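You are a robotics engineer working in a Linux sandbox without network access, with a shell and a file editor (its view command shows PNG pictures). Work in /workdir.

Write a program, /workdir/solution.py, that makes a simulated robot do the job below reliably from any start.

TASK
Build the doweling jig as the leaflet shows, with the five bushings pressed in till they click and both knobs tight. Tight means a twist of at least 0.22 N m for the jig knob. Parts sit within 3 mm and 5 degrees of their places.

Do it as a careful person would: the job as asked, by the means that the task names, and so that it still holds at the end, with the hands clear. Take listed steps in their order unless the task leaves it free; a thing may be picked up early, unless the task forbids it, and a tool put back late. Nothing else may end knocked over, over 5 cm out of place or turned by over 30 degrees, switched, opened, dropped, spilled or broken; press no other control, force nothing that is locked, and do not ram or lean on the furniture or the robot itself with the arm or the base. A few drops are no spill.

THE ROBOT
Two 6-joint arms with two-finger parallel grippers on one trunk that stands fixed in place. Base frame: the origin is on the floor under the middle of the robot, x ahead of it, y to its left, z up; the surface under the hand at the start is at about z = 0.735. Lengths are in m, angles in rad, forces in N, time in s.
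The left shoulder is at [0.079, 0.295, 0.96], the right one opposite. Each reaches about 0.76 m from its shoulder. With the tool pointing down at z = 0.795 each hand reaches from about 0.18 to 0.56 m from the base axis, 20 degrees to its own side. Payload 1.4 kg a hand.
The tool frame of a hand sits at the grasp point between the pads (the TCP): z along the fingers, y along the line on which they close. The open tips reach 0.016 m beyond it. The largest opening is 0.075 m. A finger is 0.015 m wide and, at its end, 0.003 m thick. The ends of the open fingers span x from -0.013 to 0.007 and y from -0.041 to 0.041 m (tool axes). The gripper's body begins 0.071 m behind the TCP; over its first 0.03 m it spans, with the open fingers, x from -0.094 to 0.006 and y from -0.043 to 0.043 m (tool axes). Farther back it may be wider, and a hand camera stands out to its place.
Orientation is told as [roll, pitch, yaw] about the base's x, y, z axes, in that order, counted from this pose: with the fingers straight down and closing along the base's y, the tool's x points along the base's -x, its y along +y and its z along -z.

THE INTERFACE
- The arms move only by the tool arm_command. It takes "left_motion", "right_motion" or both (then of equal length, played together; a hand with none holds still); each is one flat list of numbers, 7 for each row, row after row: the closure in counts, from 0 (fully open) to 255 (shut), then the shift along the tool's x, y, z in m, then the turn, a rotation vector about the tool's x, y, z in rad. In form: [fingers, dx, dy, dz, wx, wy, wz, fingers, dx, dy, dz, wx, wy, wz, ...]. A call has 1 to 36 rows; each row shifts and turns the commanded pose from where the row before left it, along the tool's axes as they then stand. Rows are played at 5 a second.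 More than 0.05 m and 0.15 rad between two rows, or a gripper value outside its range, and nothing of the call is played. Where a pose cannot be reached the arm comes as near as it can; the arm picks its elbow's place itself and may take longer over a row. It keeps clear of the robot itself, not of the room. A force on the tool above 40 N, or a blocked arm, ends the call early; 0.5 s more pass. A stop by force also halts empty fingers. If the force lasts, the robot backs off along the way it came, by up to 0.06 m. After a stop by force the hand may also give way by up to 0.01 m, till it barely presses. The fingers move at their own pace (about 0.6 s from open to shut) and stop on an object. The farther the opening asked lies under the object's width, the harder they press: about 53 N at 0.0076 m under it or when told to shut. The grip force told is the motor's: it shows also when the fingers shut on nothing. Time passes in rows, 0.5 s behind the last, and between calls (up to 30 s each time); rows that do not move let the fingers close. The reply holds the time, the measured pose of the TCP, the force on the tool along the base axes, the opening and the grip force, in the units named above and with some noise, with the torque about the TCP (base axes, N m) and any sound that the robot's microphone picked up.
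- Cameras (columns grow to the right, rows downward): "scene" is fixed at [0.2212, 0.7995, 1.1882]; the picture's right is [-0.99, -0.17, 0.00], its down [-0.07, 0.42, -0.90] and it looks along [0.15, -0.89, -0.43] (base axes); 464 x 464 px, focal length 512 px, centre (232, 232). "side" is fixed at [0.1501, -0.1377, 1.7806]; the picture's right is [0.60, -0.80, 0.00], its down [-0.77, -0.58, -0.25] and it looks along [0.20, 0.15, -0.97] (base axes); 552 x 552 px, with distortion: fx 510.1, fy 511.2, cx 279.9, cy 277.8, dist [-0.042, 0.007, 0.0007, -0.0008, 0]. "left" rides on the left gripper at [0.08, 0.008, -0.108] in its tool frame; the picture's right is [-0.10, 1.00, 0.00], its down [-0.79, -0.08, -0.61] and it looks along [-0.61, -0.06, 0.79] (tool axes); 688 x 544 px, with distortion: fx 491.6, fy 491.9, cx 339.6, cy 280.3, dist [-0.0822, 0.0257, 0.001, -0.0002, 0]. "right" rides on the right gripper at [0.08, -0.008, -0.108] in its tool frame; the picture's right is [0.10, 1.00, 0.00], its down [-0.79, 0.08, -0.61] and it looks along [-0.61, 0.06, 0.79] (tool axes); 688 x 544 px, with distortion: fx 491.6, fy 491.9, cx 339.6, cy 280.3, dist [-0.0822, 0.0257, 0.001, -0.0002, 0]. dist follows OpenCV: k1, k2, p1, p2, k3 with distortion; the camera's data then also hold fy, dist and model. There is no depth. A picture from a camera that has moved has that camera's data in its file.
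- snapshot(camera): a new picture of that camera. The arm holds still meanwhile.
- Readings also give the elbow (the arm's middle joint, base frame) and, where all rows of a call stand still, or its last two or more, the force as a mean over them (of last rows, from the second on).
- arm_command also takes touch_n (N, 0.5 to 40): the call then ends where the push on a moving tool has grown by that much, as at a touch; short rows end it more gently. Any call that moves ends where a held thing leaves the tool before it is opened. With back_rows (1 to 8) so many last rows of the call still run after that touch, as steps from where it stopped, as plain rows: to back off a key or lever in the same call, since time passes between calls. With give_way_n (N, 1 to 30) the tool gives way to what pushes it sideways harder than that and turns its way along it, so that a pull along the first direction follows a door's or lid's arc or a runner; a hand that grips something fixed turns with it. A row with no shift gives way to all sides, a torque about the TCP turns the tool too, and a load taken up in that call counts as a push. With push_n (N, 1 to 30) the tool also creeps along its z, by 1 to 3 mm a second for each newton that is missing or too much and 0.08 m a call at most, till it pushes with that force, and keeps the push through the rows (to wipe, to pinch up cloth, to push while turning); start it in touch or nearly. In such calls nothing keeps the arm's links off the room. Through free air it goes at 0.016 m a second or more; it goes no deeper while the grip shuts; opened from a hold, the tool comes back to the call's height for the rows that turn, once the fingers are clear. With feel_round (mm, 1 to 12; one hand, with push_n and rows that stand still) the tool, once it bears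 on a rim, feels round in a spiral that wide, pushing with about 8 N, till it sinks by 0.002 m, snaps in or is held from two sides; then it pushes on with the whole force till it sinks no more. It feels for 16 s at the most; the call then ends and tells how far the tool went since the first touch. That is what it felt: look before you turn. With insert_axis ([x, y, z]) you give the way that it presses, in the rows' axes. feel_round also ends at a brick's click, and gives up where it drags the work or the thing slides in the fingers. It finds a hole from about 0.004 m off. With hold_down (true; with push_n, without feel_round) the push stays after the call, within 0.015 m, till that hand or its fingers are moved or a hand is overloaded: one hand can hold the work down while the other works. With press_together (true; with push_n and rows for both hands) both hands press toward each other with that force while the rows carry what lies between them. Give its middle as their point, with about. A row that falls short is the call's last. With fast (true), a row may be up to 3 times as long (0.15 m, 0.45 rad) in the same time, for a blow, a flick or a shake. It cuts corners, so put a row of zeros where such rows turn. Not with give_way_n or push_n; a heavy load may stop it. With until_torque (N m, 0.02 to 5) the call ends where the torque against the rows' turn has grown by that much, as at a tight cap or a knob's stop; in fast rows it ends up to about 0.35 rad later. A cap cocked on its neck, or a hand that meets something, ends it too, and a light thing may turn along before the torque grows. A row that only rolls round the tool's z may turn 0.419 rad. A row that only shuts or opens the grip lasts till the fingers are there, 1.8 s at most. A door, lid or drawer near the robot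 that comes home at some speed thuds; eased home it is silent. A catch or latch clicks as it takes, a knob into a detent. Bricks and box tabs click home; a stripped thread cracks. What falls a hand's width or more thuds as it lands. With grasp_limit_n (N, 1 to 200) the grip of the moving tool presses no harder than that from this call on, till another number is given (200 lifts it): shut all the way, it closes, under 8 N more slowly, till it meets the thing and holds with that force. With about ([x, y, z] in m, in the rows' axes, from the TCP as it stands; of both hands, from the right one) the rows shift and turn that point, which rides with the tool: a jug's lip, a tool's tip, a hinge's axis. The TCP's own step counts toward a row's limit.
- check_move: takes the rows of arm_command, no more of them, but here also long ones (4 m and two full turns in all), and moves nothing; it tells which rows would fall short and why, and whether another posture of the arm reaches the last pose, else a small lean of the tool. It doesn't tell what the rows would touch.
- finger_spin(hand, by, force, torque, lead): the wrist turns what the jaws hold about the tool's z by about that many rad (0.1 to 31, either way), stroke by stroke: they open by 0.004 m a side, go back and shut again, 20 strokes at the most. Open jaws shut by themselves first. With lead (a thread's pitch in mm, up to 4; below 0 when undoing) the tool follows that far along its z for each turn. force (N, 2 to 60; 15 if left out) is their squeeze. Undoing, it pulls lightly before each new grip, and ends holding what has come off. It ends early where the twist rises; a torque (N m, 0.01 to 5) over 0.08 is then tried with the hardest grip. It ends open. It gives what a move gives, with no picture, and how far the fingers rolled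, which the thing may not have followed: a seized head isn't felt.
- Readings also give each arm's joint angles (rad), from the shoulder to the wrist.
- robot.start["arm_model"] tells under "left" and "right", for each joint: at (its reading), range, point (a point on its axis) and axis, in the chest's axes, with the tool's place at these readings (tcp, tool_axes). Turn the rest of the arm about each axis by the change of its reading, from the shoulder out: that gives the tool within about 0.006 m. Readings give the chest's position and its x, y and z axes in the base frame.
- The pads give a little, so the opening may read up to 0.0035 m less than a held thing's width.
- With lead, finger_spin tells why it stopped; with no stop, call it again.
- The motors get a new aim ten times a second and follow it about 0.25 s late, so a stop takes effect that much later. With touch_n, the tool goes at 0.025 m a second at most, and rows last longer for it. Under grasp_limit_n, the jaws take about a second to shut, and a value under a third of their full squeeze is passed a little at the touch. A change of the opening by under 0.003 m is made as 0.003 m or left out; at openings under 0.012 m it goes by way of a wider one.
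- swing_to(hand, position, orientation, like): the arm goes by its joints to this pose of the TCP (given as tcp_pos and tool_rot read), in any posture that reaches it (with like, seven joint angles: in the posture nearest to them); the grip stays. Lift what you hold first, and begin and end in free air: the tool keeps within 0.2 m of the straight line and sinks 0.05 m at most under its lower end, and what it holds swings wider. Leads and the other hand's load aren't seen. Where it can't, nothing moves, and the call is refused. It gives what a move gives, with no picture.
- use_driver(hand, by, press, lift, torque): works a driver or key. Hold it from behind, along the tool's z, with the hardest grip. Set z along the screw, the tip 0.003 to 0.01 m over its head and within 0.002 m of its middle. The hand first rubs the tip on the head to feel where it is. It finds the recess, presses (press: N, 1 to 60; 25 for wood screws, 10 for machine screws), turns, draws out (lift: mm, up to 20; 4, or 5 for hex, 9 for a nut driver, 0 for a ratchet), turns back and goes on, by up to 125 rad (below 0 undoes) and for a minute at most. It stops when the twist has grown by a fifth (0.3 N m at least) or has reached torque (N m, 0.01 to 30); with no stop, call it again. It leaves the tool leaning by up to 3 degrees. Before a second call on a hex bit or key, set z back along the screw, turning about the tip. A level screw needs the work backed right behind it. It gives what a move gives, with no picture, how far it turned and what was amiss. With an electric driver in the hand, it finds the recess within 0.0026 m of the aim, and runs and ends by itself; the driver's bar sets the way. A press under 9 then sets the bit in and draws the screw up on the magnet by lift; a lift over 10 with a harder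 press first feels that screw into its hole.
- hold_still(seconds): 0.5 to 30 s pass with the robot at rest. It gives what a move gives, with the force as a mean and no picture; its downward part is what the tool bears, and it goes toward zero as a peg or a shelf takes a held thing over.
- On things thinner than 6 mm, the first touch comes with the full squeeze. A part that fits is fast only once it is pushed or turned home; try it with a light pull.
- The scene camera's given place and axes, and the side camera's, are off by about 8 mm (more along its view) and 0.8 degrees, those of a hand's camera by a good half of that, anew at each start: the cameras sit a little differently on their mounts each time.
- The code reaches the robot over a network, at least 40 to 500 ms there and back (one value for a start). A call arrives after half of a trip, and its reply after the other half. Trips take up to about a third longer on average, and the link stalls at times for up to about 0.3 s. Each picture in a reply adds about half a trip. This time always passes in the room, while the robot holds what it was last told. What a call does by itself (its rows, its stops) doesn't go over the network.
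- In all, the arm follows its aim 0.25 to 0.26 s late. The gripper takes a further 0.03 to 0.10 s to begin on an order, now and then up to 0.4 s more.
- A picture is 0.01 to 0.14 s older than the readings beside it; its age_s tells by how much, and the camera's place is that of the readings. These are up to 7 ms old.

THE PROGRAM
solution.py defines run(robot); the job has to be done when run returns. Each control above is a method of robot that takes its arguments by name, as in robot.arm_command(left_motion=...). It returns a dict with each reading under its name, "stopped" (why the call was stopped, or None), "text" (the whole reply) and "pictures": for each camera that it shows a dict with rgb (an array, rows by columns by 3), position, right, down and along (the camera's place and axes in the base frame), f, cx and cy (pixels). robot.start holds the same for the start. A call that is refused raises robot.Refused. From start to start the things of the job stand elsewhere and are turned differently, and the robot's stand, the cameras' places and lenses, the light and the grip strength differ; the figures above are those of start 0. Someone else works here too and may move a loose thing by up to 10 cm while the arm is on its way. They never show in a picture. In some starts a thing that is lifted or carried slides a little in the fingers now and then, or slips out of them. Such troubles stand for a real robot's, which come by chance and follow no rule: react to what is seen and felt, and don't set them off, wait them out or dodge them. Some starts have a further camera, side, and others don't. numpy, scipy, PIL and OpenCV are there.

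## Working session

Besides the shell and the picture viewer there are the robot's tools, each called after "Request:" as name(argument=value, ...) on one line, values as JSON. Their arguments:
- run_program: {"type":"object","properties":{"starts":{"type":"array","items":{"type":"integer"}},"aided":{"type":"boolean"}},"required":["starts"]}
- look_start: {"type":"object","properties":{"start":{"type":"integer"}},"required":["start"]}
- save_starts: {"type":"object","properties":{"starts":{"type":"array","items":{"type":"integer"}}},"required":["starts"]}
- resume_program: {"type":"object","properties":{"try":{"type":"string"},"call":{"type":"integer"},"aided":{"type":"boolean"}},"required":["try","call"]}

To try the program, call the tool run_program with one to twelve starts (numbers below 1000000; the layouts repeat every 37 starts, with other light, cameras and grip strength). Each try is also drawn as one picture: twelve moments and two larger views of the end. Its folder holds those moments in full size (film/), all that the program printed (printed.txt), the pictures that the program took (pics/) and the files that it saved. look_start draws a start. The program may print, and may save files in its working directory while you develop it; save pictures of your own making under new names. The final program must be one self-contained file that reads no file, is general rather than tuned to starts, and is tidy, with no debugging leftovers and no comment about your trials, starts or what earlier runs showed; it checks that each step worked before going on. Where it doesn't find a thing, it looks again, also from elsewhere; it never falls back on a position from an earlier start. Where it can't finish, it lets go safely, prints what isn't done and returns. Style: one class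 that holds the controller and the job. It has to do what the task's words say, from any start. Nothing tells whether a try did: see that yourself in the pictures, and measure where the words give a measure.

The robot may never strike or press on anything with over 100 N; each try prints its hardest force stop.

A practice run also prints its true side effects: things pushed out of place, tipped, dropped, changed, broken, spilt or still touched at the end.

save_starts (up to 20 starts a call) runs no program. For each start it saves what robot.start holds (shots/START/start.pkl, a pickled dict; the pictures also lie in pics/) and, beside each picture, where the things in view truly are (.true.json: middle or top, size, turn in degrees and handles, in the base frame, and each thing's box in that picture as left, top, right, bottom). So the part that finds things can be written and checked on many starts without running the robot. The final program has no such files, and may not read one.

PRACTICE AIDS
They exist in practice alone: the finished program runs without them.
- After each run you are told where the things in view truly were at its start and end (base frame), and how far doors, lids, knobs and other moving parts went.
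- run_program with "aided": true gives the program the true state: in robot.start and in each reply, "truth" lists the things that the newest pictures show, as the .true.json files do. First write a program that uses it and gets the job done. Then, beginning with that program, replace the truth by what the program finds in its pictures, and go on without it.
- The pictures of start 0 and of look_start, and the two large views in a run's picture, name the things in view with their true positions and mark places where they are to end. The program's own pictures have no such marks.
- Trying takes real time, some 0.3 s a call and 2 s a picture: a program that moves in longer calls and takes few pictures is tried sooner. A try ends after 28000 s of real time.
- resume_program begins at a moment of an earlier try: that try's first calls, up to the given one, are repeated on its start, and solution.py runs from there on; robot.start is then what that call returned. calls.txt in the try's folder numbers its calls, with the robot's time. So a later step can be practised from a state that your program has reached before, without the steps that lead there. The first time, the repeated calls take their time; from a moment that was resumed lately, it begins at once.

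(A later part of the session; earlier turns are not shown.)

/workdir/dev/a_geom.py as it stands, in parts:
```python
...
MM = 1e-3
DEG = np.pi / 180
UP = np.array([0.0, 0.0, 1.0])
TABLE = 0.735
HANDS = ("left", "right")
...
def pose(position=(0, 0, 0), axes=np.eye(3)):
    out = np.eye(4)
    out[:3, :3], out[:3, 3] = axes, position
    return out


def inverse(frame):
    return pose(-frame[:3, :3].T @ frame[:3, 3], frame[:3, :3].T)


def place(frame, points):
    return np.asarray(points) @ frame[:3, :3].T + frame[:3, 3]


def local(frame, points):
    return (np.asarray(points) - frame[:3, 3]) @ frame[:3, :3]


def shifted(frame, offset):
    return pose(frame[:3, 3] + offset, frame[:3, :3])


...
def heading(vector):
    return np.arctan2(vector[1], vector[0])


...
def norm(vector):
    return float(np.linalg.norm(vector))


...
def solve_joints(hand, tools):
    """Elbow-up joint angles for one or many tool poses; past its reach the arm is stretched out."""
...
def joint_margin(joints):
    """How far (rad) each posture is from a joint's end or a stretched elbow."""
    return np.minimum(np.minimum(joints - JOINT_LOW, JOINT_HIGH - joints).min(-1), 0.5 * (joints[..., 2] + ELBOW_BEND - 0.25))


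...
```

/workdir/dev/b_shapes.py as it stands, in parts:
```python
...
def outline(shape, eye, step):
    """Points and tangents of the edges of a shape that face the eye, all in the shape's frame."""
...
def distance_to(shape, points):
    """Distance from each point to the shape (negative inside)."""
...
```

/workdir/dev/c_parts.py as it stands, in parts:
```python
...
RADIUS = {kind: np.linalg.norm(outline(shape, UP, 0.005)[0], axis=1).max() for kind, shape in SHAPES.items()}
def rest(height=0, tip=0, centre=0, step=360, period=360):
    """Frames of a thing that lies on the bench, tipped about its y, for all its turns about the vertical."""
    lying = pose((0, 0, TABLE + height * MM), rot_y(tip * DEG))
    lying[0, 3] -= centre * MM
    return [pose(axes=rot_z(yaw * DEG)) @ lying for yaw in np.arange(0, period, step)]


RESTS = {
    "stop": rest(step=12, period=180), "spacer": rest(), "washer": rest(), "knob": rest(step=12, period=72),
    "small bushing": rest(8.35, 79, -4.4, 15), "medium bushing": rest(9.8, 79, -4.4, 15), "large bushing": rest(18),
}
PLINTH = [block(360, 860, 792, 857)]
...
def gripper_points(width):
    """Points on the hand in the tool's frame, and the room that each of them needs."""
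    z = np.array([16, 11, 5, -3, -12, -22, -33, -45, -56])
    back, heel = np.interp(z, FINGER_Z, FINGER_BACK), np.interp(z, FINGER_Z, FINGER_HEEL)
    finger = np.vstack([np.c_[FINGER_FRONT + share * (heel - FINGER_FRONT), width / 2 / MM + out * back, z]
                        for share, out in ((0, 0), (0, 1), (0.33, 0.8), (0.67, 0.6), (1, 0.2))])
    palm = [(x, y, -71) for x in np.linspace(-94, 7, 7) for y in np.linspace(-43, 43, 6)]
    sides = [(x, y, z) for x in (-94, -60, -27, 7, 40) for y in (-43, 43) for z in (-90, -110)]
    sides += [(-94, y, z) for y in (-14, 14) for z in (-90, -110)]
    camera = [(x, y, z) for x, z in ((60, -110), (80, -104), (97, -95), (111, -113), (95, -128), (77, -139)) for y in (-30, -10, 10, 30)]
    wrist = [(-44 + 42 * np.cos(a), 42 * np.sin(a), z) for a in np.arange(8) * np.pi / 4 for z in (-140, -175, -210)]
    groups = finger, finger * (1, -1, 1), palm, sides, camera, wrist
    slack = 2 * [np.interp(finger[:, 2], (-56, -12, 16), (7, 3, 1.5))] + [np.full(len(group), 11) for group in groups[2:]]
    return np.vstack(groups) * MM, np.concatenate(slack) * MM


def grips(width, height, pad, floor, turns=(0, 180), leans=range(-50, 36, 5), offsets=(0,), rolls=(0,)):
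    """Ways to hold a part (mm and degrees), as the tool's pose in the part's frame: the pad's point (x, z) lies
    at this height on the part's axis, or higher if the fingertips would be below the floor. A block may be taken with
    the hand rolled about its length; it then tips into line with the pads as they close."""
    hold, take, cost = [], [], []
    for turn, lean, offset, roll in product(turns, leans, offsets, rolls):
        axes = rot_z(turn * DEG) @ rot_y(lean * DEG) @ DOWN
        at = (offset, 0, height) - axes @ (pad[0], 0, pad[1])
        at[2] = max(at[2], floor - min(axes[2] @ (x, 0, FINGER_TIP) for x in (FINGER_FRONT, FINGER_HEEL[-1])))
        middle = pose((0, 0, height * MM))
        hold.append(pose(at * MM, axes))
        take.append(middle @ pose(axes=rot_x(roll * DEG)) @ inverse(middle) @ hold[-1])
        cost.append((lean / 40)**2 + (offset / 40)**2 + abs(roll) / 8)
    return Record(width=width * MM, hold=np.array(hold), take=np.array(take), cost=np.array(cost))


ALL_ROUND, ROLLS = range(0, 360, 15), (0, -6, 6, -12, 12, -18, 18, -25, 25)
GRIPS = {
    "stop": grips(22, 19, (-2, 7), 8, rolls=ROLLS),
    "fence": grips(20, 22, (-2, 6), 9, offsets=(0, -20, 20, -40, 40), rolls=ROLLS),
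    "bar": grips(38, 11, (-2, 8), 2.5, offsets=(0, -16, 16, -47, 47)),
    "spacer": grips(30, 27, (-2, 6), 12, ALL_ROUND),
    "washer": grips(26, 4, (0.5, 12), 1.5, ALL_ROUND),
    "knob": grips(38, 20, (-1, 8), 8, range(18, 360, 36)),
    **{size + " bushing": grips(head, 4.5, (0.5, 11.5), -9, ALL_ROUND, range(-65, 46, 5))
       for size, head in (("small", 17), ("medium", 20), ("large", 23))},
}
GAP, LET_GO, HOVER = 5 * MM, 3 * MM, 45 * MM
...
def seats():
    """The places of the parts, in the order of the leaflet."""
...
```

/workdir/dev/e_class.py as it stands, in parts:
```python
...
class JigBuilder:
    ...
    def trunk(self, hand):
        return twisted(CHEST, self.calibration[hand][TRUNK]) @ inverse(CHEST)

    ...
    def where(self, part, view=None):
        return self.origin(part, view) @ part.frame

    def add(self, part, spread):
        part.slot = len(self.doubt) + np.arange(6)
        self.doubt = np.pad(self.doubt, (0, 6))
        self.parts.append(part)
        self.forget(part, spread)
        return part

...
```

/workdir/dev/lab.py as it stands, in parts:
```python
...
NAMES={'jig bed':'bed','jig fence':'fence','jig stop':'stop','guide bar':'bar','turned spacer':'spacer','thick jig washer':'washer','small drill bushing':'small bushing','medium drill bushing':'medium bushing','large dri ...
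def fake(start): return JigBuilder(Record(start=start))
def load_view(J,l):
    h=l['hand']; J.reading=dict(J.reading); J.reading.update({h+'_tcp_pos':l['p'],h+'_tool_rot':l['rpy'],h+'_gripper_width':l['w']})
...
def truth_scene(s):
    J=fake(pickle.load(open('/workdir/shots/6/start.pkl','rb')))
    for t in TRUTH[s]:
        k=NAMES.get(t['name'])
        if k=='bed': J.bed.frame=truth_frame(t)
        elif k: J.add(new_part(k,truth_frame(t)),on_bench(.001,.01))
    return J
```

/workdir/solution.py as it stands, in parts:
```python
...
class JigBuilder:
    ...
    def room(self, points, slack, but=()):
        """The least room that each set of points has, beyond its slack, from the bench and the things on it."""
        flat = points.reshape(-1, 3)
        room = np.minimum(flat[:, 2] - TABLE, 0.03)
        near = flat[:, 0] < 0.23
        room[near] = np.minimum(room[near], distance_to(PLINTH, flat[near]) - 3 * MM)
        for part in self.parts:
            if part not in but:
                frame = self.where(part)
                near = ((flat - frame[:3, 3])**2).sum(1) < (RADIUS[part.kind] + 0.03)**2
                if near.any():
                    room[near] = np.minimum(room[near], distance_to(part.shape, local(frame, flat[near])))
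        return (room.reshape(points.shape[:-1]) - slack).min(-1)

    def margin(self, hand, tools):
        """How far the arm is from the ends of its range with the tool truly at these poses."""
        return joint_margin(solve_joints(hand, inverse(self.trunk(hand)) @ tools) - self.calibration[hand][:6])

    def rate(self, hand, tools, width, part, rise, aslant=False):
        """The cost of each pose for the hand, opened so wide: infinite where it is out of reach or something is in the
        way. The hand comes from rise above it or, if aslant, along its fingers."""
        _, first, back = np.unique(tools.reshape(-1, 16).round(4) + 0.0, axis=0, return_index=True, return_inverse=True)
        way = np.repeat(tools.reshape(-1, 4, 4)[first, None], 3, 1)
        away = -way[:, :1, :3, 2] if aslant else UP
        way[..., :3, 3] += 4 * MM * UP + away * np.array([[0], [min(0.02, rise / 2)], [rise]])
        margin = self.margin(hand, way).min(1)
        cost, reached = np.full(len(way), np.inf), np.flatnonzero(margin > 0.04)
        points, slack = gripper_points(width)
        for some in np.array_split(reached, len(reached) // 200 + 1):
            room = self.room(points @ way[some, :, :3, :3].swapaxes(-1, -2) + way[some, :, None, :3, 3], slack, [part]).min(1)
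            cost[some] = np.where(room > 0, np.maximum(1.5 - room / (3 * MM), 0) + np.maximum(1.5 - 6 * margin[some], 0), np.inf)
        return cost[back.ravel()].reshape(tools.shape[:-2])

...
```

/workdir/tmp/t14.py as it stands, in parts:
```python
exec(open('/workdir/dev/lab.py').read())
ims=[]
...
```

View /workdir/tmp/m.png

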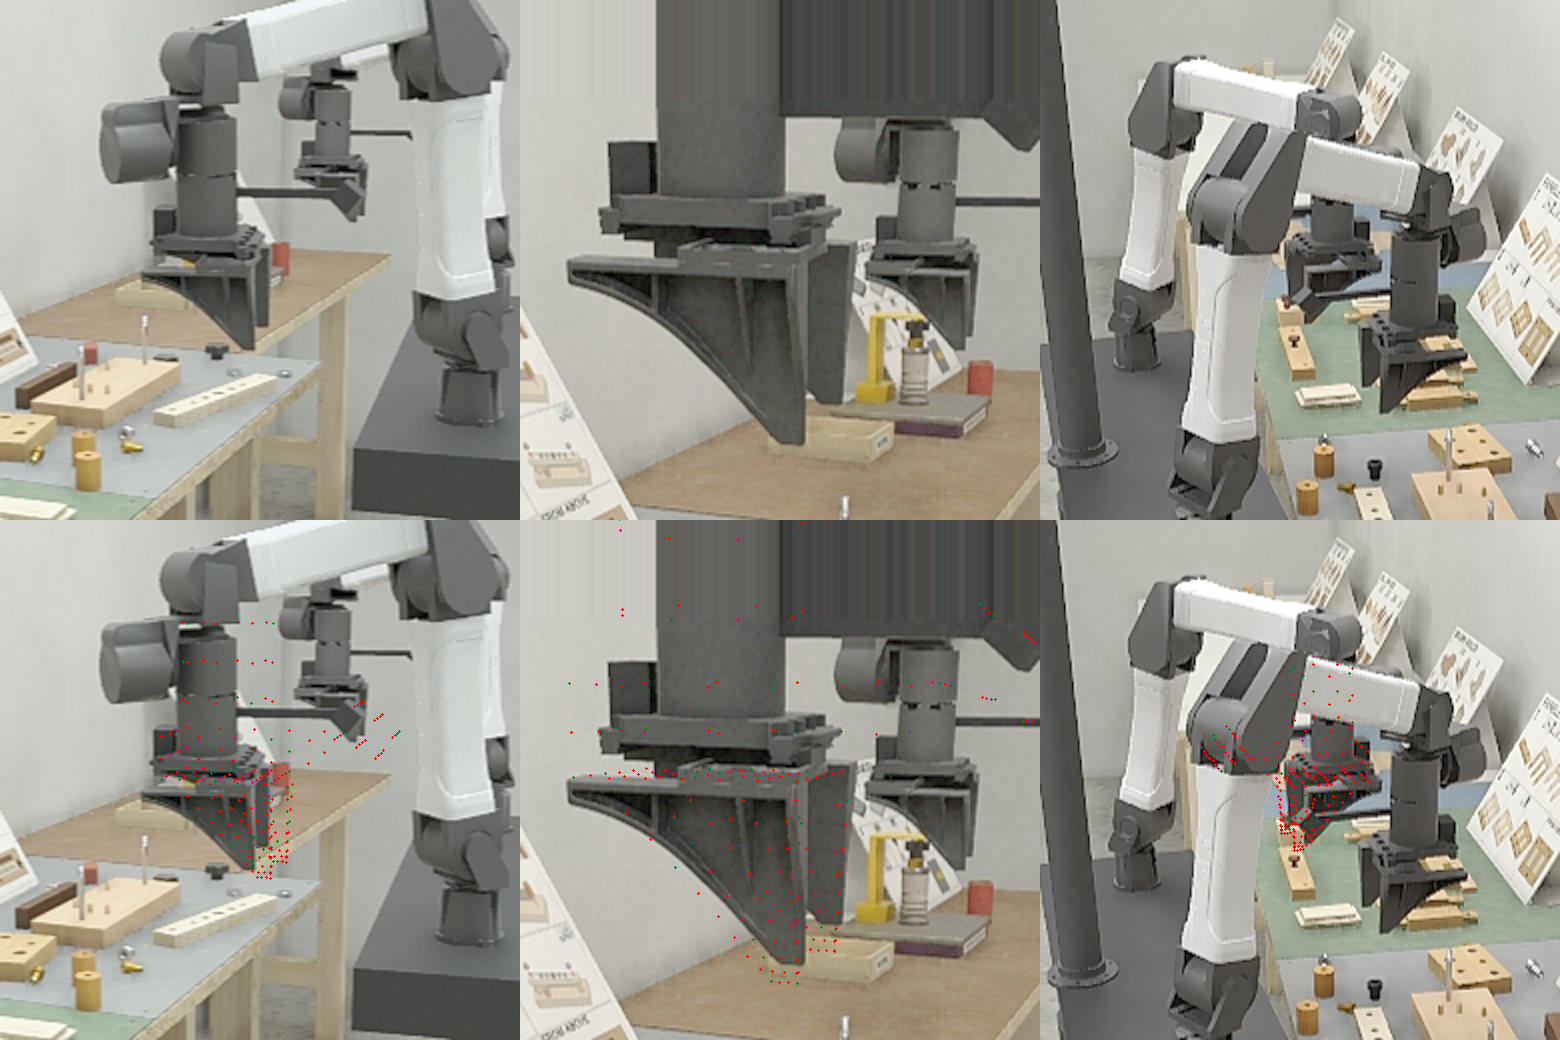

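```bash
cd /workdir; export OMP_NUM_THREADS=1
python3 - <<'E'
s=open('dev/c_parts.py').read()
a=s.index('    palm = ['); b=s.index('    groups =')
s=s[:a]+'''    finger = np.vstack([finger, [(x, width / 2 / MM + out, -63) for x in (-94, -78) for out in (4, 22)]])
    palm = [(x, y, -71) for x in np.linspace(-82, 7, 6) for y in np.linspace(-43, 43, 6)]
    sides = [(x, y, -95) for x in (-82, -38, 7) for y in (-43, 43)] + [(-82, 0, -112), (20, 0, -122), (45, 0, -122)]
    camera = [(x, y, z) for x, z in ((70, -115), (90, -101), (104, -120), (85, -134)) for y in (-20, 0, 20)]
    wrist = [(-44 + r * np.cos(a), r * np.sin(a), z) for a in np.arange(8) * np.pi / 4 for r, z in ((30, -135), (80, -195))]
'''+s[b:]
s=s.replace("ALL_ROUND, range(-65, 46, 5))","ALL_ROUND, range(-130, 131, 5))").replace("np.full(len(group), 11)","np.full(len(group), 10)")
s=s.replace("cost.append((lean / 40)**2 + (offset / 40)**2 + abs(roll) / 8)","cost.append((offset / 40)**2 + abs(roll) / 8)")
open('dev/c_parts.py','w').write(s)
E
cat > dev/h_plan.py <<'E'

    # ------------------------------------------------------------ planning

    def room(self, points, slack, but=()):
        """The least room that each set of points has, beyond its slack, from the bench and the things on it."""
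        flat = points.reshape(-1, 3)
        room = np.minimum(flat[:, 2] - TABLE, 0.05)
        near = flat[:, 0] < 0.23
        room[near] = np.minimum(room[near], distance_to(PLINTH, flat[near]) + 4 * MM)
        for part in self.parts:
            if part not in but:
                frame = self.where(part)
                near = ((flat - frame[:3, 3])**2).sum(1) < (RADIUS[part.kind] + 0.035)**2
                if near.any():
                    room[near] = np.minimum(room[near], distance_to(part.shape, local(frame, flat[near])))
        return (room.reshape(points.shape[:-1]) - slack).min(-1)

    def margin(self, hand, tools):
        """How far the arm is from the ends of its range with the tool truly at these poses."""
        return joint_margin(solve_joints(hand, inverse(self.trunk(hand)) @ tools) - self.calibration[hand][:6])

    def rate(self, hand, tools, width, part, rise, aslant=False):
        """The cost of each pose for the hand, opened so wide: infinite where it is out of reach or something is in the
        way. The hand comes from rise above it or, if aslant, along its fingers."""
        _, first, back = np.unique(tools.reshape(-1, 16).round(4) + 0.0, axis=0, return_index=True, return_inverse=True)
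        way = np.repeat(tools.reshape(-1, 4, 4)[first, None], 3, 1)
        away = -way[:, :1, :3, 2] if aslant else UP
        way[..., :3, 3] += 4 * MM * UP + away * np.array([[0], [min(0.02, rise / 2)], [rise]])
        margin, lean = self.margin(hand, way).min(1), np.arccos(-way[:, 0, 2, 2].clip(-1, 1))
        cost, reached = np.full(len(way), np.inf), np.flatnonzero((margin > 0.04) & (lean < 66 * DEG))
        points, slack = gripper_points(width)
        for some in np.array_split(reached, len(reached) // 200 + 1):
            room = self.room(points @ way[some, :, :3, :3].swapaxes(-1, -2) + way[some, :, None, :3, 3], slack, [part]).min(1)
            cost[some] = np.where(room > 0, np.maximum(1.5 - room / (2.5 * MM), 0), np.inf)
        cost += np.maximum(1.5 - 6 * margin, 0) + lean**2
        return cost[back.ravel()].reshape(tools.shape[:-2])

    def taking_costs(self, hand, part, frames, wanted=True):
        """For the part at each of these frames: the cost of taking it by each grip, from above and aslant."""
        grip = GRIPS[part.kind]
        usable = (abs(frames[0, 2, :3] @ grip.hold[:, :3, 1].T) < 0.13) & wanted
        costs = np.full((2, len(frames), len(usable)), np.inf)
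        for aslant in (0, 1)[:1 + (len(frames) == 1)]:
            tools = frames[:, None] @ grip.take[usable]
            costs[aslant][:, usable] = self.rate(hand, tools, grip.width + 2 * GAP, part, HOVER, aslant) + 0.3 * aslant
        return costs + grip.cost

    def placing_costs(self, hand, part, frames, rise, wanted):
        """The cost of setting the part down at each of these frames in each grip."""
        grip = GRIPS[part.kind]
        costs = np.full((len(frames), len(wanted)), np.inf)
        costs[:, wanted] = self.rate(hand, frames[:, None] @ grip.hold[wanted], grip.width + 2 * LET_GO, part, rise)
        return costs

    def cheapest(self, part, taking, frames, rise, onward=0.0):
        """The cheapest move of the part, in one grip, to one of the frames."""
        grip, best = GRIPS[part.kind], Record(cost=np.inf)
        for hand in HANDS:
            first = taking[hand].min(0)
            total = self.placing_costs(hand, part, frames, rise, np.isfinite(first)) + first + np.reshape(onward, (-1, 1))
            if total.min() < best.cost:
                goal, index = np.unravel_index(total.argmin(), total.shape)
                best = Record(cost=total.min(), part=part, hand=hand, take=grip.take[index], hold=grip.hold[index],
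                              aslant=taking[hand][:, index].argmin(), goal=goal, stage=None)
        return best

    def free_spots(self, part, count=8):
        """Spots on the bench, well apart, that are handy and clear enough to set the part down."""
        spots = np.array([(x, y, TABLE + 0.008) for x in np.arange(0.26, 0.53, 0.015) for y in np.arange(-0.5, 0.33, 0.015)])
        spots = spots[[cv2.pointPolygonTest(self.bench_area, spot[:2], False) > 0 for spot in spots]]
        clear = np.min([distance_to(other.shape, local(self.where(other), spots)) for other in self.parts if other is not part], 0)
        clear -= RADIUS[part.kind] / (1 + (part.kind in ("bar", "fence")))
        rating, chosen = np.minimum(clear, 0.05) - 0.12 * np.hypot(spots[:, 0] - 0.36, 0.4 * (spots[:, 1] - part.frame[1, 3])), []
        for index in np.argsort(-rating):
            if clear[index] > 0.015 and all(norm(spots[index] - spot) > 0.06 for spot in chosen):
                chosen.append(spots[index])
        return [spot * (1, 1, 0) for spot in chosen[:count]]

    def plan(self, parts, goals, rise):
        """The best next move to bring one of the parts to one of the goals: straight there, or first to a spot
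        on the bench where either hand can take it in a better grip."""
        taking = [{hand: self.taking_costs(hand, part, self.where(part)[None])[:, 0] for hand in HANDS} for part in parts]
        best = min((self.cheapest(part, costs, goals, rise) for part, costs in zip(parts, taking)), key=lambda move: move.cost)
        if best.cost < DEAR:
            return best
        for part, costs in zip(parts, taking):
            rests = np.array(RESTS[part.kind])
            every = np.ones(len(GRIPS[part.kind].hold), bool)
            last = {hand: self.placing_costs(hand, part, goals, rise, every).min(0) for hand in HANDS}
            for spot in self.free_spots(part) if any(np.isfinite(own).any() for own in costs.values()) else ():
                frames = np.array([shifted(frame, spot) for frame in rests])
                body = outline(part.shape[:1], UP, 0.01)[0]
                frames = frames[self.room(np.array([place(frame, body) + 0.012 * UP for frame in frames]), 8 * MM, [part]) > 0]
                if len(frames):
                    onward = np.min([(self.taking_costs(hand, part, frames, np.isfinite(last[hand]))[0] + last[hand]).min(1)
                                     for hand in HANDS], 0)
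                    good = np.argsort(onward)[:8]
                    move = self.cheapest(part, costs, frames[good], HOVER, onward[good] + DETOUR)
                    if move.cost < best.cost:
                        best, move.stage = move, frames[good[move.goal]]
        return best
E
sed -i 's/^GAP, LET_GO, HOVER = .*/GAP, LET_GO, HOVER = 5 * MM, 3 * MM, 45 * MM\nDEAR, DETOUR = 4.0, 1.5/' dev/c_parts.py
python3 - <<'E'
s=open('/workdir/dev/c_parts.py').read()
s=s.replace('''    "stop": rest(step=12, period=180), "spacer"''','''    "bar": rest(step=15, period=180), "fence": rest(step=15, period=180),
    "stop": rest(step=12, period=180), "spacer"''')
open('/workdir/dev/c_parts.py','w').write(s)
s=open('/workdir/dev/lab.py').read()
s=s.replace("    return J\n","    J.bench_area=cv2.convexHull(np.array([p.frame[:2,3] for p in J.parts],np.float32))\n    return J\n") if 'bench_area' not in s else s
open('/workdir/dev/lab.py','w').write(s)
E
cat > tmp/t13.py <<'E'
exec(open('/workdir/dev/lab.py').read())
for s in map(int,sys.argv[1:]):
    J=truth_scene(s); out=[]; t0=time.time()
    for S in seats():
        goals=J.bed.frame@S.frames; lift=0.006*('bushing' in S.kind)+0.008*(S.kind=='knob'); goals[:,2,3]+=lift
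        c=[p for p in J.parts if p.kind==S.kind and p.parent is None]
        if not c: out.append(S.kind[:3]+':none'); continue
        for k in range(3):
            m=J.plan(c,goals,S.entry+0.012-lift)
            if np.isfinite(m.cost) and m.stage is not None: m.part.frame=m.stage; out.append(f'[{m.hand[0]}{m.cost:.1f}>')
            else: break
        p=m.part if np.isfinite(m.cost) else c[0]
        if not np.isfinite(m.cost): out.append(f'**{S.kind}{p.frame[:2,3]} take:'+''.join(h[0] for h in HANDS if np.isfinite(J.taking_costs(h,p,p.frame[None])).any()))
        else: out.append(f'{m.hand[0]}{m.cost:.1f}')
        p.parent=J.bed; p.frame=S.frames[0]
    print(s,' '.join(out),f'{time.time()-t0:.0f}s',flush=True)
E
(python3 tmp/t13.py $(seq 0 18) > tmp/a.txt 2>&1 & python3 tmp/t13.py $(seq 19 36) > tmp/b.txt 2>&1; wait); cat tmp/a.txt tmp/b.txt
```

```text
0 r0.2 r0.0 l0.0 l1.0 r0.1 **small bushing[0.53 0.29] take: l1.0 l0.4 [l2.7> l1.0 **small bushing[ 0.59 -0.05] take: r0.1 r0.0 l0.0 r0.4 8s
1 r0.2 r1.9 r0.4 r1.2 r0.0 l1.0 r1.0 r0.0 [l3.9> r1.0 r1.8 r0.0 r0.1 r0.0 r0.2 5s
2 r0.4 r1.8 l0.1 r0.6 r0.2 l1.3 l1.2 l0.4 l1.0 **small bushing[0.63 0.25] take: r0.6 r2.2 l0.2 r0.0 4s
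3 r4.5 r7.8 l1.0 **spacer[0.49 0.28] take:l r1.6 l2.3 l1.0 l2.5 **medium bushing[ 0.71 -0.22] take: [l3.2> r1.0 r1.2 r0.2 r1.2 r0.2 3s
4 r0.2 r1.5 r0.1 r0.4 r0.0 [l3.2> r1.0 r1.0 r0.0 r1.2 **small bushing[ 0.63 -0.08] take: r0.0 r1.0 r0.0 r0.1 6s
5 r0.2 r3.0 l0.2 l1.5 r0.1 l1.0 l1.0 r0.4 [l4.4> l1.0 **small bushing[0.6  0.06] take: r0.4 r0.0 r0.4 r0.0 5s
6 r0.2 r0.0 l0.0 r0.2 r0.0 l1.0 r1.0 r0.0 l1.5 **small bushing[0.49 0.19] take: r0.3 r0.4 r0.0 r0.0 5s
7 r2.8 r0.8 r0.0 r0.8 r0.0 r1.2 r1.0 r1.0 [l2.5> r1.0 l1.3 r0.0 r0.0 r0.0 r0.4 5s
8 r3.0 r1.3 r0.3 [l1.7> r0.1 r0.0 l1.3 l2.1 r0.0 [l3.2> r1.0 [l2.5> r1.0 r0.1 r0.0 r0.2 r0.0 8s
9 r0.2 r0.4 l0.0 r0.0 r0.0 l1.0 [l2.5> l1.0 l0.0 [l2.5> l1.0 **small bushing[0.53 0.06] take: r0.1 r0.1 r0.1 r0.4 15s
10 r0.2 r0.0 l0.4 r0.5 r0.0 r1.1 r1.2 r0.0 [r2.5> r1.0 [l2.5> r1.0 r0.0 r0.0 r0.0 r0.0 10s
11 r0.2 r0.4 r0.0 r0.2 r0.0 l1.2 l1.0 l1.0 [l2.5> r1.0 [l3.0> r1.0 r0.0 r0.0 r0.0 r0.0 8s
12 r0.2 r0.6 l0.0 r0.1 r0.0 l1.9 l1.0 r0.4 **medium bushing[0.57 0.12] take: [l2.5> l1.0 r0.4 r0.0 r0.4 r0.0 8s
13 r0.2 r2.2 r0.2 r0.7 r0.0 l1.6 l1.1 r0.1 l1.5 [l3.7> r1.0 r0.1 r0.2 r0.2 r0.2 6s
14 r0.2 r0.1 r0.0 r0.0 r0.0 [l2.5> l1.0 r1.0 r0.0 l3.2 [l2.8> r1.0 r0.0 r0.0 r0.0 r0.0 14s
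15 r0.2 r0.8 r0.0 r0.4 r0.0 r1.0 [l2.5> r1.0 r0.0 **medium bushing[ 0.64 -0.03] take: [r3.3> r1.0 r0.0 r0.0 r0.0 r0.0 12s
16 r0.2 r0.0 r0.0 r0.7 r0.0 [r2.5> r1.0 l1.1 r0.0 [r3.2> l1.0 [l2.6> r1.0 r0.0 r0.0 r0.0 kno:none 13s
17 [r2.0> r0.5 r2.3 r0.0 r1.2 r0.0 l1.5 l2.1 l1.6 r3.5 [r2.5> r1.0 r0.0 r0.0 r0.0 r0.4 9s
18 r0.2 r3.0 r0.4 r0.4 r0.0 l1.7 [l2.5> r1.0 r0.0 **medium bushing[0.6  0.15] take: **small bushing[0.65 0.1 ] take: r0.4 r1.1 r0.4 r0.4 4s
19 r0.2 r1.3 r0.2 r1.2 r0.0 l1.4 **medium bushing[0.66 0.1 ] take: l1.0 **medium bushing[ 0.64 -0.25] take: [l2.6> r1.0 r0.1 r0.0 r0.2 r0.0 7s
20 r1.4 r1.7 l0.6 l1.0 r0.2 l1.0 l1.2 l0.4 **medium bushing[0.62 0.07] take: l1.1 r0.6 r0.0 r0.7 r0.0 4s
21 r0.4 r0.8 r0.6 r1.9 r0.0 r1.0 r1.0 r0.7 [l2.5> r1.0 [l6.2> r1.0 r0.0 r0.0 r0.0 r0.0 7s
22 r0.2 r1.7 r0.0 r0.3 r0.0 l1.6 r1.0 r0.0 l1.0 [l2.6> r1.0 r0.0 r0.0 r0.0 r0.0 7s
23 r0.2 r1.6 l0.0 r1.0 r0.0 [r2.5> l1.0 l1.0 l0.4 [l2.5> l1.0 [r2.6> r1.0 r0.1 r0.0 r0.1 r0.2 15s
24 r0.5 r0.2 l0.0 l0.5 r0.0 l1.0 l1.0 l0.0 l1.0 l1.8 r0.1 r0.1 r0.1 r0.0 6s
25 r0.2 r0.4 l0.0 l0.7 r0.0 l1.1 l1.0 l0.4 l1.5 [l3.0> l1.0 r0.4 r0.0 r0.4 r0.0 8s
26 r0.4 r2.9 l0.1 l1.0 r0.2 l1.0 [l3.5> l1.0 l0.4 **medium bushing[0.62 0.25] take: r1.3 l0.5 r0.0 r0.7 r0.2 7s
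27 r1.0 r2.8 r0.2 r2.7 r0.0 r1.9 r1.0 r0.0 **medium bushing[ 0.66 -0.03] take: [l2.5> r1.0 r0.2 r0.4 r0.2 r0.0 5s
28 r0.2 r1.6 r0.0 r0.2 r0.0 [r2.5> r1.0 [l4.1> r1.0 r0.0 **medium bushing[0.71 0.01] take: **small bushing[ 0.64 -0.27] take: r0.0 r0.5 r0.0 r0.1 10s
29 r0.2 r0.0 l0.1 r0.5 r0.0 r1.0 l1.1 l0.4 [r4.1> l1.0 [l2.5> l1.0 r0.0 r0.4 r0.0 r0.0 11s
30 r0.2 r1.6 r0.0 r0.0 r0.0 r1.0 r1.0 r1.5 l1.5 [r2.5> r1.0 r0.0 r0.0 r0.0 r0.0 8s
31 r0.2 r0.0 r0.0 r0.2 r0.0 r1.1 r1.0 r0.0 **medium bushing[ 0.59 -0.1 ] take: l2.0 r0.0 r0.0 r0.0 r0.0 7s
32 r1.3 l0.4 l0.0 l0.5 r0.0 l1.0 l1.0 l0.0 **medium bushing[0.2 0.2] take: l1.0 r0.1 r0.0 r0.1 r0.8 6s
33 r0.2 r0.6 r0.0 r0.2 r0.0 r2.8 [l2.5> l1.0 r0.0 [l5.2> r1.0 [r2.9> r1.0 r0.0 r0.0 r0.0 r0.0 13s
34 r0.2 r4.2 r0.5 r1.2 r0.3 l1.0 **medium bushing[0.7  0.13] take: r0.5 **medium bushing[0.71 0.19] take: l3.2 r0.5 r0.0 r0.5 r0.7 11s
35 r0.2 r0.9 r0.2 l1.7 r0.0 l1.0 r1.0 r0.0 **medium bushing[0.58 0.03] take: [r2.8> r1.0 r0.0 r0.0 r0.0 r0.0 8s
36 r0.6 r0.1 r0.0 r0.0 r0.0 l1.2 [l4.4> r1.0 r1.2 **medium bushing[ 0.58 -0.  ] take: r1.7 r0.0 r0.1 r0.0 r0.0 8s
```

```bash
cd /workdir; export OMP_NUM_THREADS=1; python3 - <<'E'
s=open('/workdir/dev/c_parts.py').read()
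s=s.replace("    return Record(width=width * MM, hold=np.array(hold), take=np.array(take), cost=np.array(cost))\n",
'''    return Record(width=np.full(len(hold), width * MM), hold=np.array(hold), take=np.array(take), cost=np.array(cost))


def bushing_grips(kind, head):
    """Across the head at any angle or, only to move a lying bushing, from end to end."""
    across, ends = grips(head, 4.5, (0.5, 11.5), -9, ALL_ROUND, range(-130, 131, 5)), grips(27, 5, (0.5, 12), 1.5, (90, 270))
    ends.hold = ends.take = inverse(RESTS[kind][0]) @ pose(TABLE * UP) @ ends.hold
    ends.cost += 0.5
    return Record(**{name: np.concatenate([values, getattr(ends, name)]) for name, values in vars(across).items()})
''')
a=s.index('    **{size + " bushing"'); b=s.index('}\n',s.index('for size, head in'))
s=s[:a]+'    **{kind: bushing_grips(kind, head) for kind, head in (("small bushing", 17), ("medium bushing", 20), ("large bushing", 23))},\n'+s[b+2:]
s=s.replace('''RESTS = {''','''LYING = {"small bushing": 8.35, "medium bushing": 9.8, "large bushing": 11.3}
RESTS = {''').replace("inverse(RESTS[kind][0])","inverse(rest(LYING[kind], 79, -4.4)[0])")
open('/workdir/dev/c_parts.py','w').write(s)
s=open('/workdir/dev/h_plan.py').read()
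s=s.replace('''        _, first, back = np.unique(tools.reshape(-1, 16).round(4) + 0.0, axis=0, return_index=True, return_inverse=True)
''','''        width = np.broadcast_to(width, tools.shape[:-2]).ravel()
        _, first, back = np.unique(np.c_[tools.reshape(-1, 16), width].round(4) + 0.0, axis=0, return_index=True, return_inverse=True)
''').replace('''        points, slack = gripper_points(width)
''','''        shut, slack = gripper_points(0)
        opening = gripper_points(1)[0] - shut
''').replace('''            room = self.room(points @''','''            points = shut + opening * width[first[some], None, None, None]
            room = self.room(points @''').replace("grip.width + 2 * GAP","grip.width[usable] + 2 * GAP").replace("grip.width + 2 * LET_GO","grip.width[wanted] + 2 * LET_GO")
s=s.replace("hold=grip.hold[index],\n","hold=grip.hold[index],\n                              width=grip.width[index],")
s=s.replace("width=grip.width[index],                              aslant","width=grip.width[index], aslant")
s=s.replace("def free_spots(self, part, count=8)","def free_spots(self, part)").replace("for spot in chosen[:count]]","for spot in chosen]")
s=s.replace('''            for spot in self.free_spots(part) if any(np.isfinite(own).any() for own in costs.values()) else ():
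''','''            for tried, spot in enumerate(self.free_spots(part)):
                if not np.isfinite(list(costs.values())).any() or best.cost < DEAR - 1.5 + 0.25 * tried:
                    break
''')
open('/workdir/dev/h_plan.py','w').write(s)
E
(python3 tmp/t13.py $(seq 0 18) > tmp/a.txt 2>&1 & python3 tmp/t13.py $(seq 19 36) > tmp/b.txt 2>&1; wait); cat tmp/a.txt tmp/b.txt | grep -E '\*\*|[4-9]\.[0-9]|Error'; tail -3 tmp/a.txt
```

```text
SyntaxError: '{' was never closed
SyntaxError: '{' was never closed
    GRIPS = {
            ^
SyntaxError: '{' was never closed
```

```bash
cd /workdir; export OMP_NUM_THREADS=1; grep -n -A3 'bushing_grips(kind, head) for' dev/c_parts.py; sed -i 's/^\(    \*\*{kind: bushing_grips.*\)$/\1/' dev/c_parts.py; sed -n '/^GRIPS/,/^def seat/p' dev/c_parts.py
```

```text
118:    **{kind: bushing_grips(kind, head) for kind, head in (("small bushing", 17), ("medium bushing", 20), ("large bushing", 23))},
119-
120-
121-GAP, LET_GO, HOVER = 5 * MM, 3 * MM, 45 * MM
GRIPS = {
    "stop": grips(22, 19, (-2, 7), 8, rolls=ROLLS),
    "fence": grips(20, 22, (-2, 6), 9, offsets=(0, -20, 20, -40, 40), rolls=ROLLS),
    "bar": grips(38, 11, (-2, 8), 2.5, offsets=(0, -16, 16, -47, 47)),
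    "spacer": grips(30, 27, (-2, 6), 12, ALL_ROUND),
    "washer": grips(26, 4, (0.5, 12), 1.5, ALL_ROUND),
    "knob": grips(38, 20, (-1, 8), 8, range(18, 360, 36)),
    **{kind: bushing_grips(kind, head) for kind, head in (("small bushing", 17), ("medium bushing", 20), ("large bushing", 23))},


GAP, LET_GO, HOVER = 5 * MM, 3 * MM, 45 * MM
DEAR, DETOUR = 4.0, 1.5


def seat(kind, x, y, z, entry, turns=ALL_ROUND):
```

```bash
cd /workdir; export OMP_NUM_THREADS=1; sed -i '118a }' dev/c_parts.py; (python3 tmp/t13.py $(seq 0 18) > tmp/a.txt 2>&1 & python3 tmp/t13.py $(seq 19 36) > tmp/b.txt 2>&1; wait); cat tmp/a.txt tmp/b.txt | grep -E '\*\*|[4-9]\.[0-9]|Error'; tail -3 tmp/a.txt
```

```text
0 r0.2 r0.0 l0.0 l1.0 r0.1 [l3.8> l1.0 l1.0 l0.4 [l2.7> l1.0 [l4.6> l1.0 r0.1 r0.0 l0.0 r0.4 13s
3 r4.5 r7.8 l1.0 **spacer[0.49 0.28] take:l r1.6 l2.3 l1.0 l2.5 **medium bushing[ 0.71 -0.22] take: [l3.2> r1.0 r1.2 r0.2 r1.2 r0.2 4s
4 r0.2 r1.5 r0.1 r0.4 r0.0 [l3.2> r1.0 r1.0 r0.0 r1.2 [r5.0> r1.0 r0.0 r1.0 r0.0 r0.1 10s
5 r0.2 r3.0 l0.2 l1.5 r0.1 l1.0 l1.0 r0.4 [l4.4> l1.0 **small bushing[0.6  0.06] take: r0.4 r0.0 r0.4 r0.0 6s
6 r0.2 r0.0 l0.0 r0.2 r0.0 l1.0 r1.0 r0.0 l1.5 [l4.2> r1.0 r0.3 r0.4 r0.0 r0.0 9s
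15 r0.2 r0.8 r0.0 r0.4 r0.0 r1.0 [l2.5> r1.0 r0.0 **medium bushing[ 0.64 -0.03] take: [r3.3> r1.0 r0.0 r0.0 r0.0 r0.0 9s
19 r0.2 r1.3 r0.2 r1.2 r0.0 l1.4 [l4.1> l1.0 l1.0 **medium bushing[ 0.64 -0.25] take: [l2.6> r1.0 r0.1 r0.0 r0.2 r0.0 9s
20 r1.4 r1.7 l0.6 l1.0 r0.2 l1.0 l1.2 l0.4 **medium bushing[0.62 0.07] take: l1.1 r0.6 r0.0 r0.7 r0.0 4s
27 r1.0 r2.8 r0.2 r2.7 r0.0 r1.9 r1.0 r0.0 **medium bushing[ 0.66 -0.03] take: [l2.5> r1.0 r0.2 r0.4 r0.2 r0.0 4s
28 r0.2 r1.6 r0.0 r0.2 r0.0 [r2.5> r1.0 [l4.1> r1.0 r0.0 **medium bushing[0.71 0.01] take: **small bushing[ 0.64 -0.27] take: r0.0 r0.5 r0.0 r0.1 8s
34 r0.2 r4.2 r0.5 r1.2 r0.3 l1.0 [l6.0> r1.0 r0.5 **medium bushing[0.71 0.19] take: l3.2 r0.5 r0.0 r0.5 r0.7 12s
35 r0.2 r0.9 r0.2 l1.7 r0.0 l1.0 r1.0 r0.0 [l4.4> l1.0 [r2.8> r1.0 r0.0 r0.0 r0.0 r0.0 9s
16 r0.2 r0.0 r0.0 r0.7 r0.0 [r2.5> r1.0 l1.1 r0.0 [r3.0> r1.0 [l2.6> r1.0 r0.0 r0.0 r0.0 kno:none 7s
17 [r2.0> r0.5 r2.3 r0.0 r1.2 r0.0 l1.5 l2.1 l1.6 r3.5 [r2.5> r1.0 r0.0 r0.0 r0.0 r0.4 4s
18 r0.2 r3.0 r0.4 r0.4 r0.0 l1.7 [l2.5> r1.0 r0.0 [l3.3> r1.0 [l3.9> r1.0 r0.4 r1.1 r0.4 r0.4 5s
```

```bash
cd /workdir; export OMP_NUM_THREADS=1; cat > tmp/t15.py <<'E'
exec(open('/workdir/dev/lab.py').read())
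for s,xy in ((3,(.71,-.22)),(5,(.6,.06)),(15,(.64,-.03)),(19,(.64,-.25)),(20,(.62,.07)),(27,(.66,-.03)),(28,(.71,.01)),(28,(.64,-.27)),(34,(.71,.19))):
    J=truth_scene(s); p=min(J.parts,key=lambda p:norm(p.frame[:2,3]-xy)); g=GRIPS[p.kind]; T=p.frame@g.take
    J.parts=[q for q in J.parts if q.kind not in('fence','stop','bar','spacer')]
    o=[]
    for h in HANDS:
        m=J.margin(h,T); ok=(m>0.04)&(T[:,2,2]<-0.4)
        pts=[place(t,gripper_points(w+2*GAP)[0]) for t,w in zip(T[ok],g.width[ok])]
        r=J.room(np.array(pts)+4*MM*UP,gripper_points(0)[1],[p]) if pts else np.array([])
        o.append((h[0],int(ok.sum()),int(ok[-36:].sum()),(np.sort(r)[::-1][:2]/MM).round(1).tolist(),round(m[-36:].max(),2),round(m[:-36][abs(T[:-36,2,1])<.13].max(),2)))
    near=sorted((round(float(distance_to(q.shape,local(q.frame,p.frame[None,:3,3]))[0]),3),q.kind) for q in J.parts if q is not p)[:1]
    print(s,p.kind,p.frame[:2,3],'axis',round(heading(p.frame[:3,2])/DEG),o,near)
J=truth_scene(3); p=min(J.parts,key=lambda p:norm(p.frame[:2,3]-(.49,.28))); print(np.array(J.free_spots(p))[:,:2].tolist(), J.bench_area.reshape(-1,2))
E
python3 tmp/t15.py
```

```text
3 medium bushing [ 0.71 -0.22] axis 151 [('l', 0, 0, [], np.float64(-0.12), np.float64(-0.12)), ('r', 48, 0, [-0.7, -1.1], np.float64(-0.12), np.float64(0.37))] [(0.093, 'bed')]
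5 small bushing [0.6  0.06] axis 0 [('l', 36, 0, [4.5, 4.2], np.float64(0.02), np.float64(0.49)), ('r', 19, 0, [-1.3, -3.1], np.float64(-0.12), np.float64(0.18))] [(0.041, 'holder')]
15 medium bushing [ 0.64 -0.03] axis 3 [('l', 14, 0, [-1.2, -2.0], np.float64(-0.12), np.float64(0.08)), ('r', 18, 0, [2.0, -0.0], np.float64(-0.12), np.float64(0.31))] [(0.111, 'small bushing')]
19 medium bushing [ 0.64 -0.25] axis 92 [('l', 0, 0, [], np.float64(-0.12), np.float64(-0.12)), ('r', 126, 6, [4.8, 4.7], np.float64(0.57), np.float64(-0.12))] [(0.114, 'bed')]
20 medium bushing [0.62 0.07] axis 93 [('l', 124, 4, [4.6, 4.2], np.float64(0.42), np.float64(0.18)), ('r', 28, 1, [-0.5, -0.7], np.float64(0.09), np.float64(-0.12))] [(0.069, 'bed')]
27 medium bushing [ 0.66 -0.03] axis 124 [('l', 30, 0, [1.7, -0.9], np.float64(-0.12), np.float64(0.32)), ('r', 61, 2, [-0.7, -0.8], np.float64(0.24), np.float64(-0.12))] [(0.1, 'bed')]
28 medium bushing [0.71 0.01] axis -7 [('l', 0, 0, [], np.float64(-0.12), np.float64(-0.12)), ('r', 3, 0, [-7.2, -7.7], np.float64(-0.12), np.float64(-0.12))] [(0.052, 'medium bushing')]
28 small bushing [ 0.64 -0.27] axis 86 [('l', 0, 0, [], np.float64(-0.12), np.float64(-0.12)), ('r', 121, 6, [4.0, 4.0], np.float64(0.58), np.float64(-0.12))] [(0.104, 'bed')]
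34 medium bushing [0.71 0.19] axis -81 [('l', 58, 2, [1.6, 1.5], np.float64(0.27), np.float64(-0.12)), ('r', 0, 0, [], np.float64(-0.12), np.float64(-0.12))] [(0.046, 'medium bushing')]Traceback (most recent call last):
  File "/workdir/tmp/t15.py", line 13, in <module>
    J=truth_scene(3); p=min(J.parts,key=lambda p:norm(p.frame[:2,3]-(.49,.28))); print(np.array(J.free_spots(p))[:,:2].tolist(), J.bench_area.reshape(-1,2))
                                                                                       ~~~~~~~~~~~~~~~~~~~~~~~~~^^^^^^
IndexError: too many indices for array: array is 1-dimensional, but 2 were indexed
```

```bash
cd /workdir; export OMP_NUM_THREADS=1; python3 - <<'E'
s=open('/workdir/dev/c_parts.py').read()
a=s.index('def bushing_grips'); b=s.index('ALL_ROUND, ROLLS')
s=s[:a]+'''def bushing_grips(kind, head):
    """Square across the head at any lean or, only to move a lying bushing, askew or from end to end."""
    sets = [grips(head, 4.5, (0.5, 11.5), -9, ALL_ROUND, range(-130, 131, 5))]
    for width, x, turns in (head + 3, 4.4, (15, 30, 150, 165)), (29, -4.4, (60, 75, 90, 105, 120)):
        loose = grips(width, 5, (0.5, 12), 1.5, np.r_[turns, np.add(turns, 180)])
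        loose.hold = loose.take = inverse(rest(LYING[kind], 79)[0]) @ pose((x * MM, 0, TABLE)) @ loose.hold
        loose.cost += 1
        sets.append(loose)
    return Record(**{name: np.concatenate([getattr(one, name) for one in sets]) for name in vars(loose)})


'''+s[b:]
open('/workdir/dev/c_parts.py','w').write(s)
s=open('/workdir/dev/h_plan.py').read()
s=s.replace('''        clear -= RADIUS[part.kind] / (1 + (part.kind in ("bar", "fence")))
''','').replace("np.minimum(clear, 0.05)","np.minimum(clear, 0.065)").replace("clear[index] > 0.015 and all(norm(spots[index] - spot) > 0.06","clear[index] > 0.026 and all(norm(spots[index] - spot) > 0.05")
open('/workdir/dev/h_plan.py','w').write(s)
E
cat > tmp/t15.py <<'E'
exec(open('/workdir/dev/lab.py').read())
for s,xy in ((5,(.6,.06)),(19,(.64,-.25)),(15,(.64,-.03)),(3,(.71,-.22))):
    J=truth_scene(s); p=min(J.parts,key=lambda p:norm(p.frame[:2,3]-xy)); g=GRIPS[p.kind]; T=p.frame@g.take
    J.parts=[q for q in J.parts if q.kind not in('fence','stop','bar','spacer')]
    for h in HANDS:
        m=J.margin(h,T); ok=np.flatnonzero((m>0.04)&(T[:,2,2]<-0.4)&(abs(T[:,2,1])<.13))
        for i in ok[:6]:
            P,sl=gripper_points(g.width[i]+2*GAP); r=J.room((place(T[i],P)+4*MM*UP)[:,None],sl[:,None],[p])
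            print(s,h,i,'lean',round(np.arccos(-T[i,2,2])/DEG),'m',m[i].round(2),J.margin(h,shifted(T[i],(0,0,.049))).round(2),'room',(r.min()/MM).round(1),P[r.argmin()]/MM)
E
python3 tmp/t15.py
```

```text
5 left 0 lean 51 m 0.49 0.49 room -20.2 [  90.  -20. -101.]
5 left 1 lean 46 m 0.43 0.43 room -14.7 [  90.  -20. -101.]
5 left 2 lean 41 m 0.37 0.35 room -2.3 [  90.  -20. -101.]
5 left 3 lean 36 m 0.29 0.27 room 4.2 [ 7.  13.5 16. ]
5 left 4 lean 31 m 0.18 0.15 room 4.5 [ 7.  13.5 16. ]
5 left 1272 lean 50 m 0.39 0.39 room -22.8 [  90.  -20. -101.]
5 right 0 lean 51 m 0.18 0.18 room -20.2 [  90.  -20. -101.]
5 right 1 lean 46 m 0.07 0.04 room -14.7 [  90.  -20. -101.]
5 right 1272 lean 50 m 0.27 0.27 room -22.8 [  90.  -20. -101.]
5 right 1273 lean 45 m 0.18 0.17 room -12.2 [  90.  -20. -101.]
5 right 1290 lean 50 m 0.31 0.31 room -23.1 [ 104.  -20. -120.]
5 right 1291 lean 45 m 0.22 0.21 room -12.2 [  90.  -20. -101.]
19 right 1305 lean 25 m 0.05 0.03 room 4.0 [-5.35 16.58 16.  ]
19 right 1306 lean 30 m 0.1 0.08 room 1.3 [-94.   38.5 -63. ]
19 right 1307 lean 35 m 0.13 0.12 room -2.5 [-82.  43. -71.]
19 right 1322 lean 20 m 0.05 0.05 room 4.0 [-5.35 16.58 16.  ]
19 right 1323 lean 25 m 0.06 0.06 room 4.0 [-5.35 16.58 16.  ]
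19 right 1324 lean 30 m 0.07 0.07 room 4.0 [-5.35 16.58 16.  ]
15 left 0 lean 51 m 0.08 0.07 room -17.7 [  90.   20. -101.]
15 left 1380 lean 50 m 0.24 0.23 room -18.9 [  90.  -20. -101.]
15 left 1381 lean 45 m 0.12 0.11 room -6.5 [  90.  -20. -101.]
15 left 1398 lean 50 m 0.19 0.19 room -18.9 [  90.    0. -101.]
15 left 1399 lean 45 m 0.07 0.04 room -6.5 [  90.  -20. -101.]
15 left 1578 lean 50 m 0.17 0.17 room -7.0 [ 104.  -20. -120.]
15 right 0 lean 51 m 0.31 0.31 room -17.7 [  90.   20. -101.]
15 right 1 lean 46 m 0.23 0.22 room -10.1 [ 104.  -20. -120.]
15 right 2 lean 41 m 0.12 0.09 room -0.0 [  90.  -20. -101.]
15 right 1272 lean 50 m 0.35 0.34 room -23.1 [ 104.    0. -120.]
15 right 1273 lean 45 m 0.27 0.26 room -8.6 [ 104.  -20. -120.]
15 right 1274 lean 40 m 0.16 0.14 room 1.6 [  90.    0. -101.]
3 right 665 lean 64 m 0.3 0.31 room -30.7 [ 104.  -20. -120.]
3 right 666 lean 59 m 0.25 0.26 room -22.9 [  85.  -20. -134.]
3 right 667 lean 54 m 0.18 0.18 room -14.1 [  90.  -20. -101.]
3 right 668 lean 49 m 0.07 0.06 room -20.8 [  90.  -20. -101.]
3 right 1344 lean 50 m 0.24 0.24 room -23.1 [ 104.  -20. -120.]
3 right 1345 lean 45 m 0.14 0.12 room -12.2 [  90.  -20. -101.]
```

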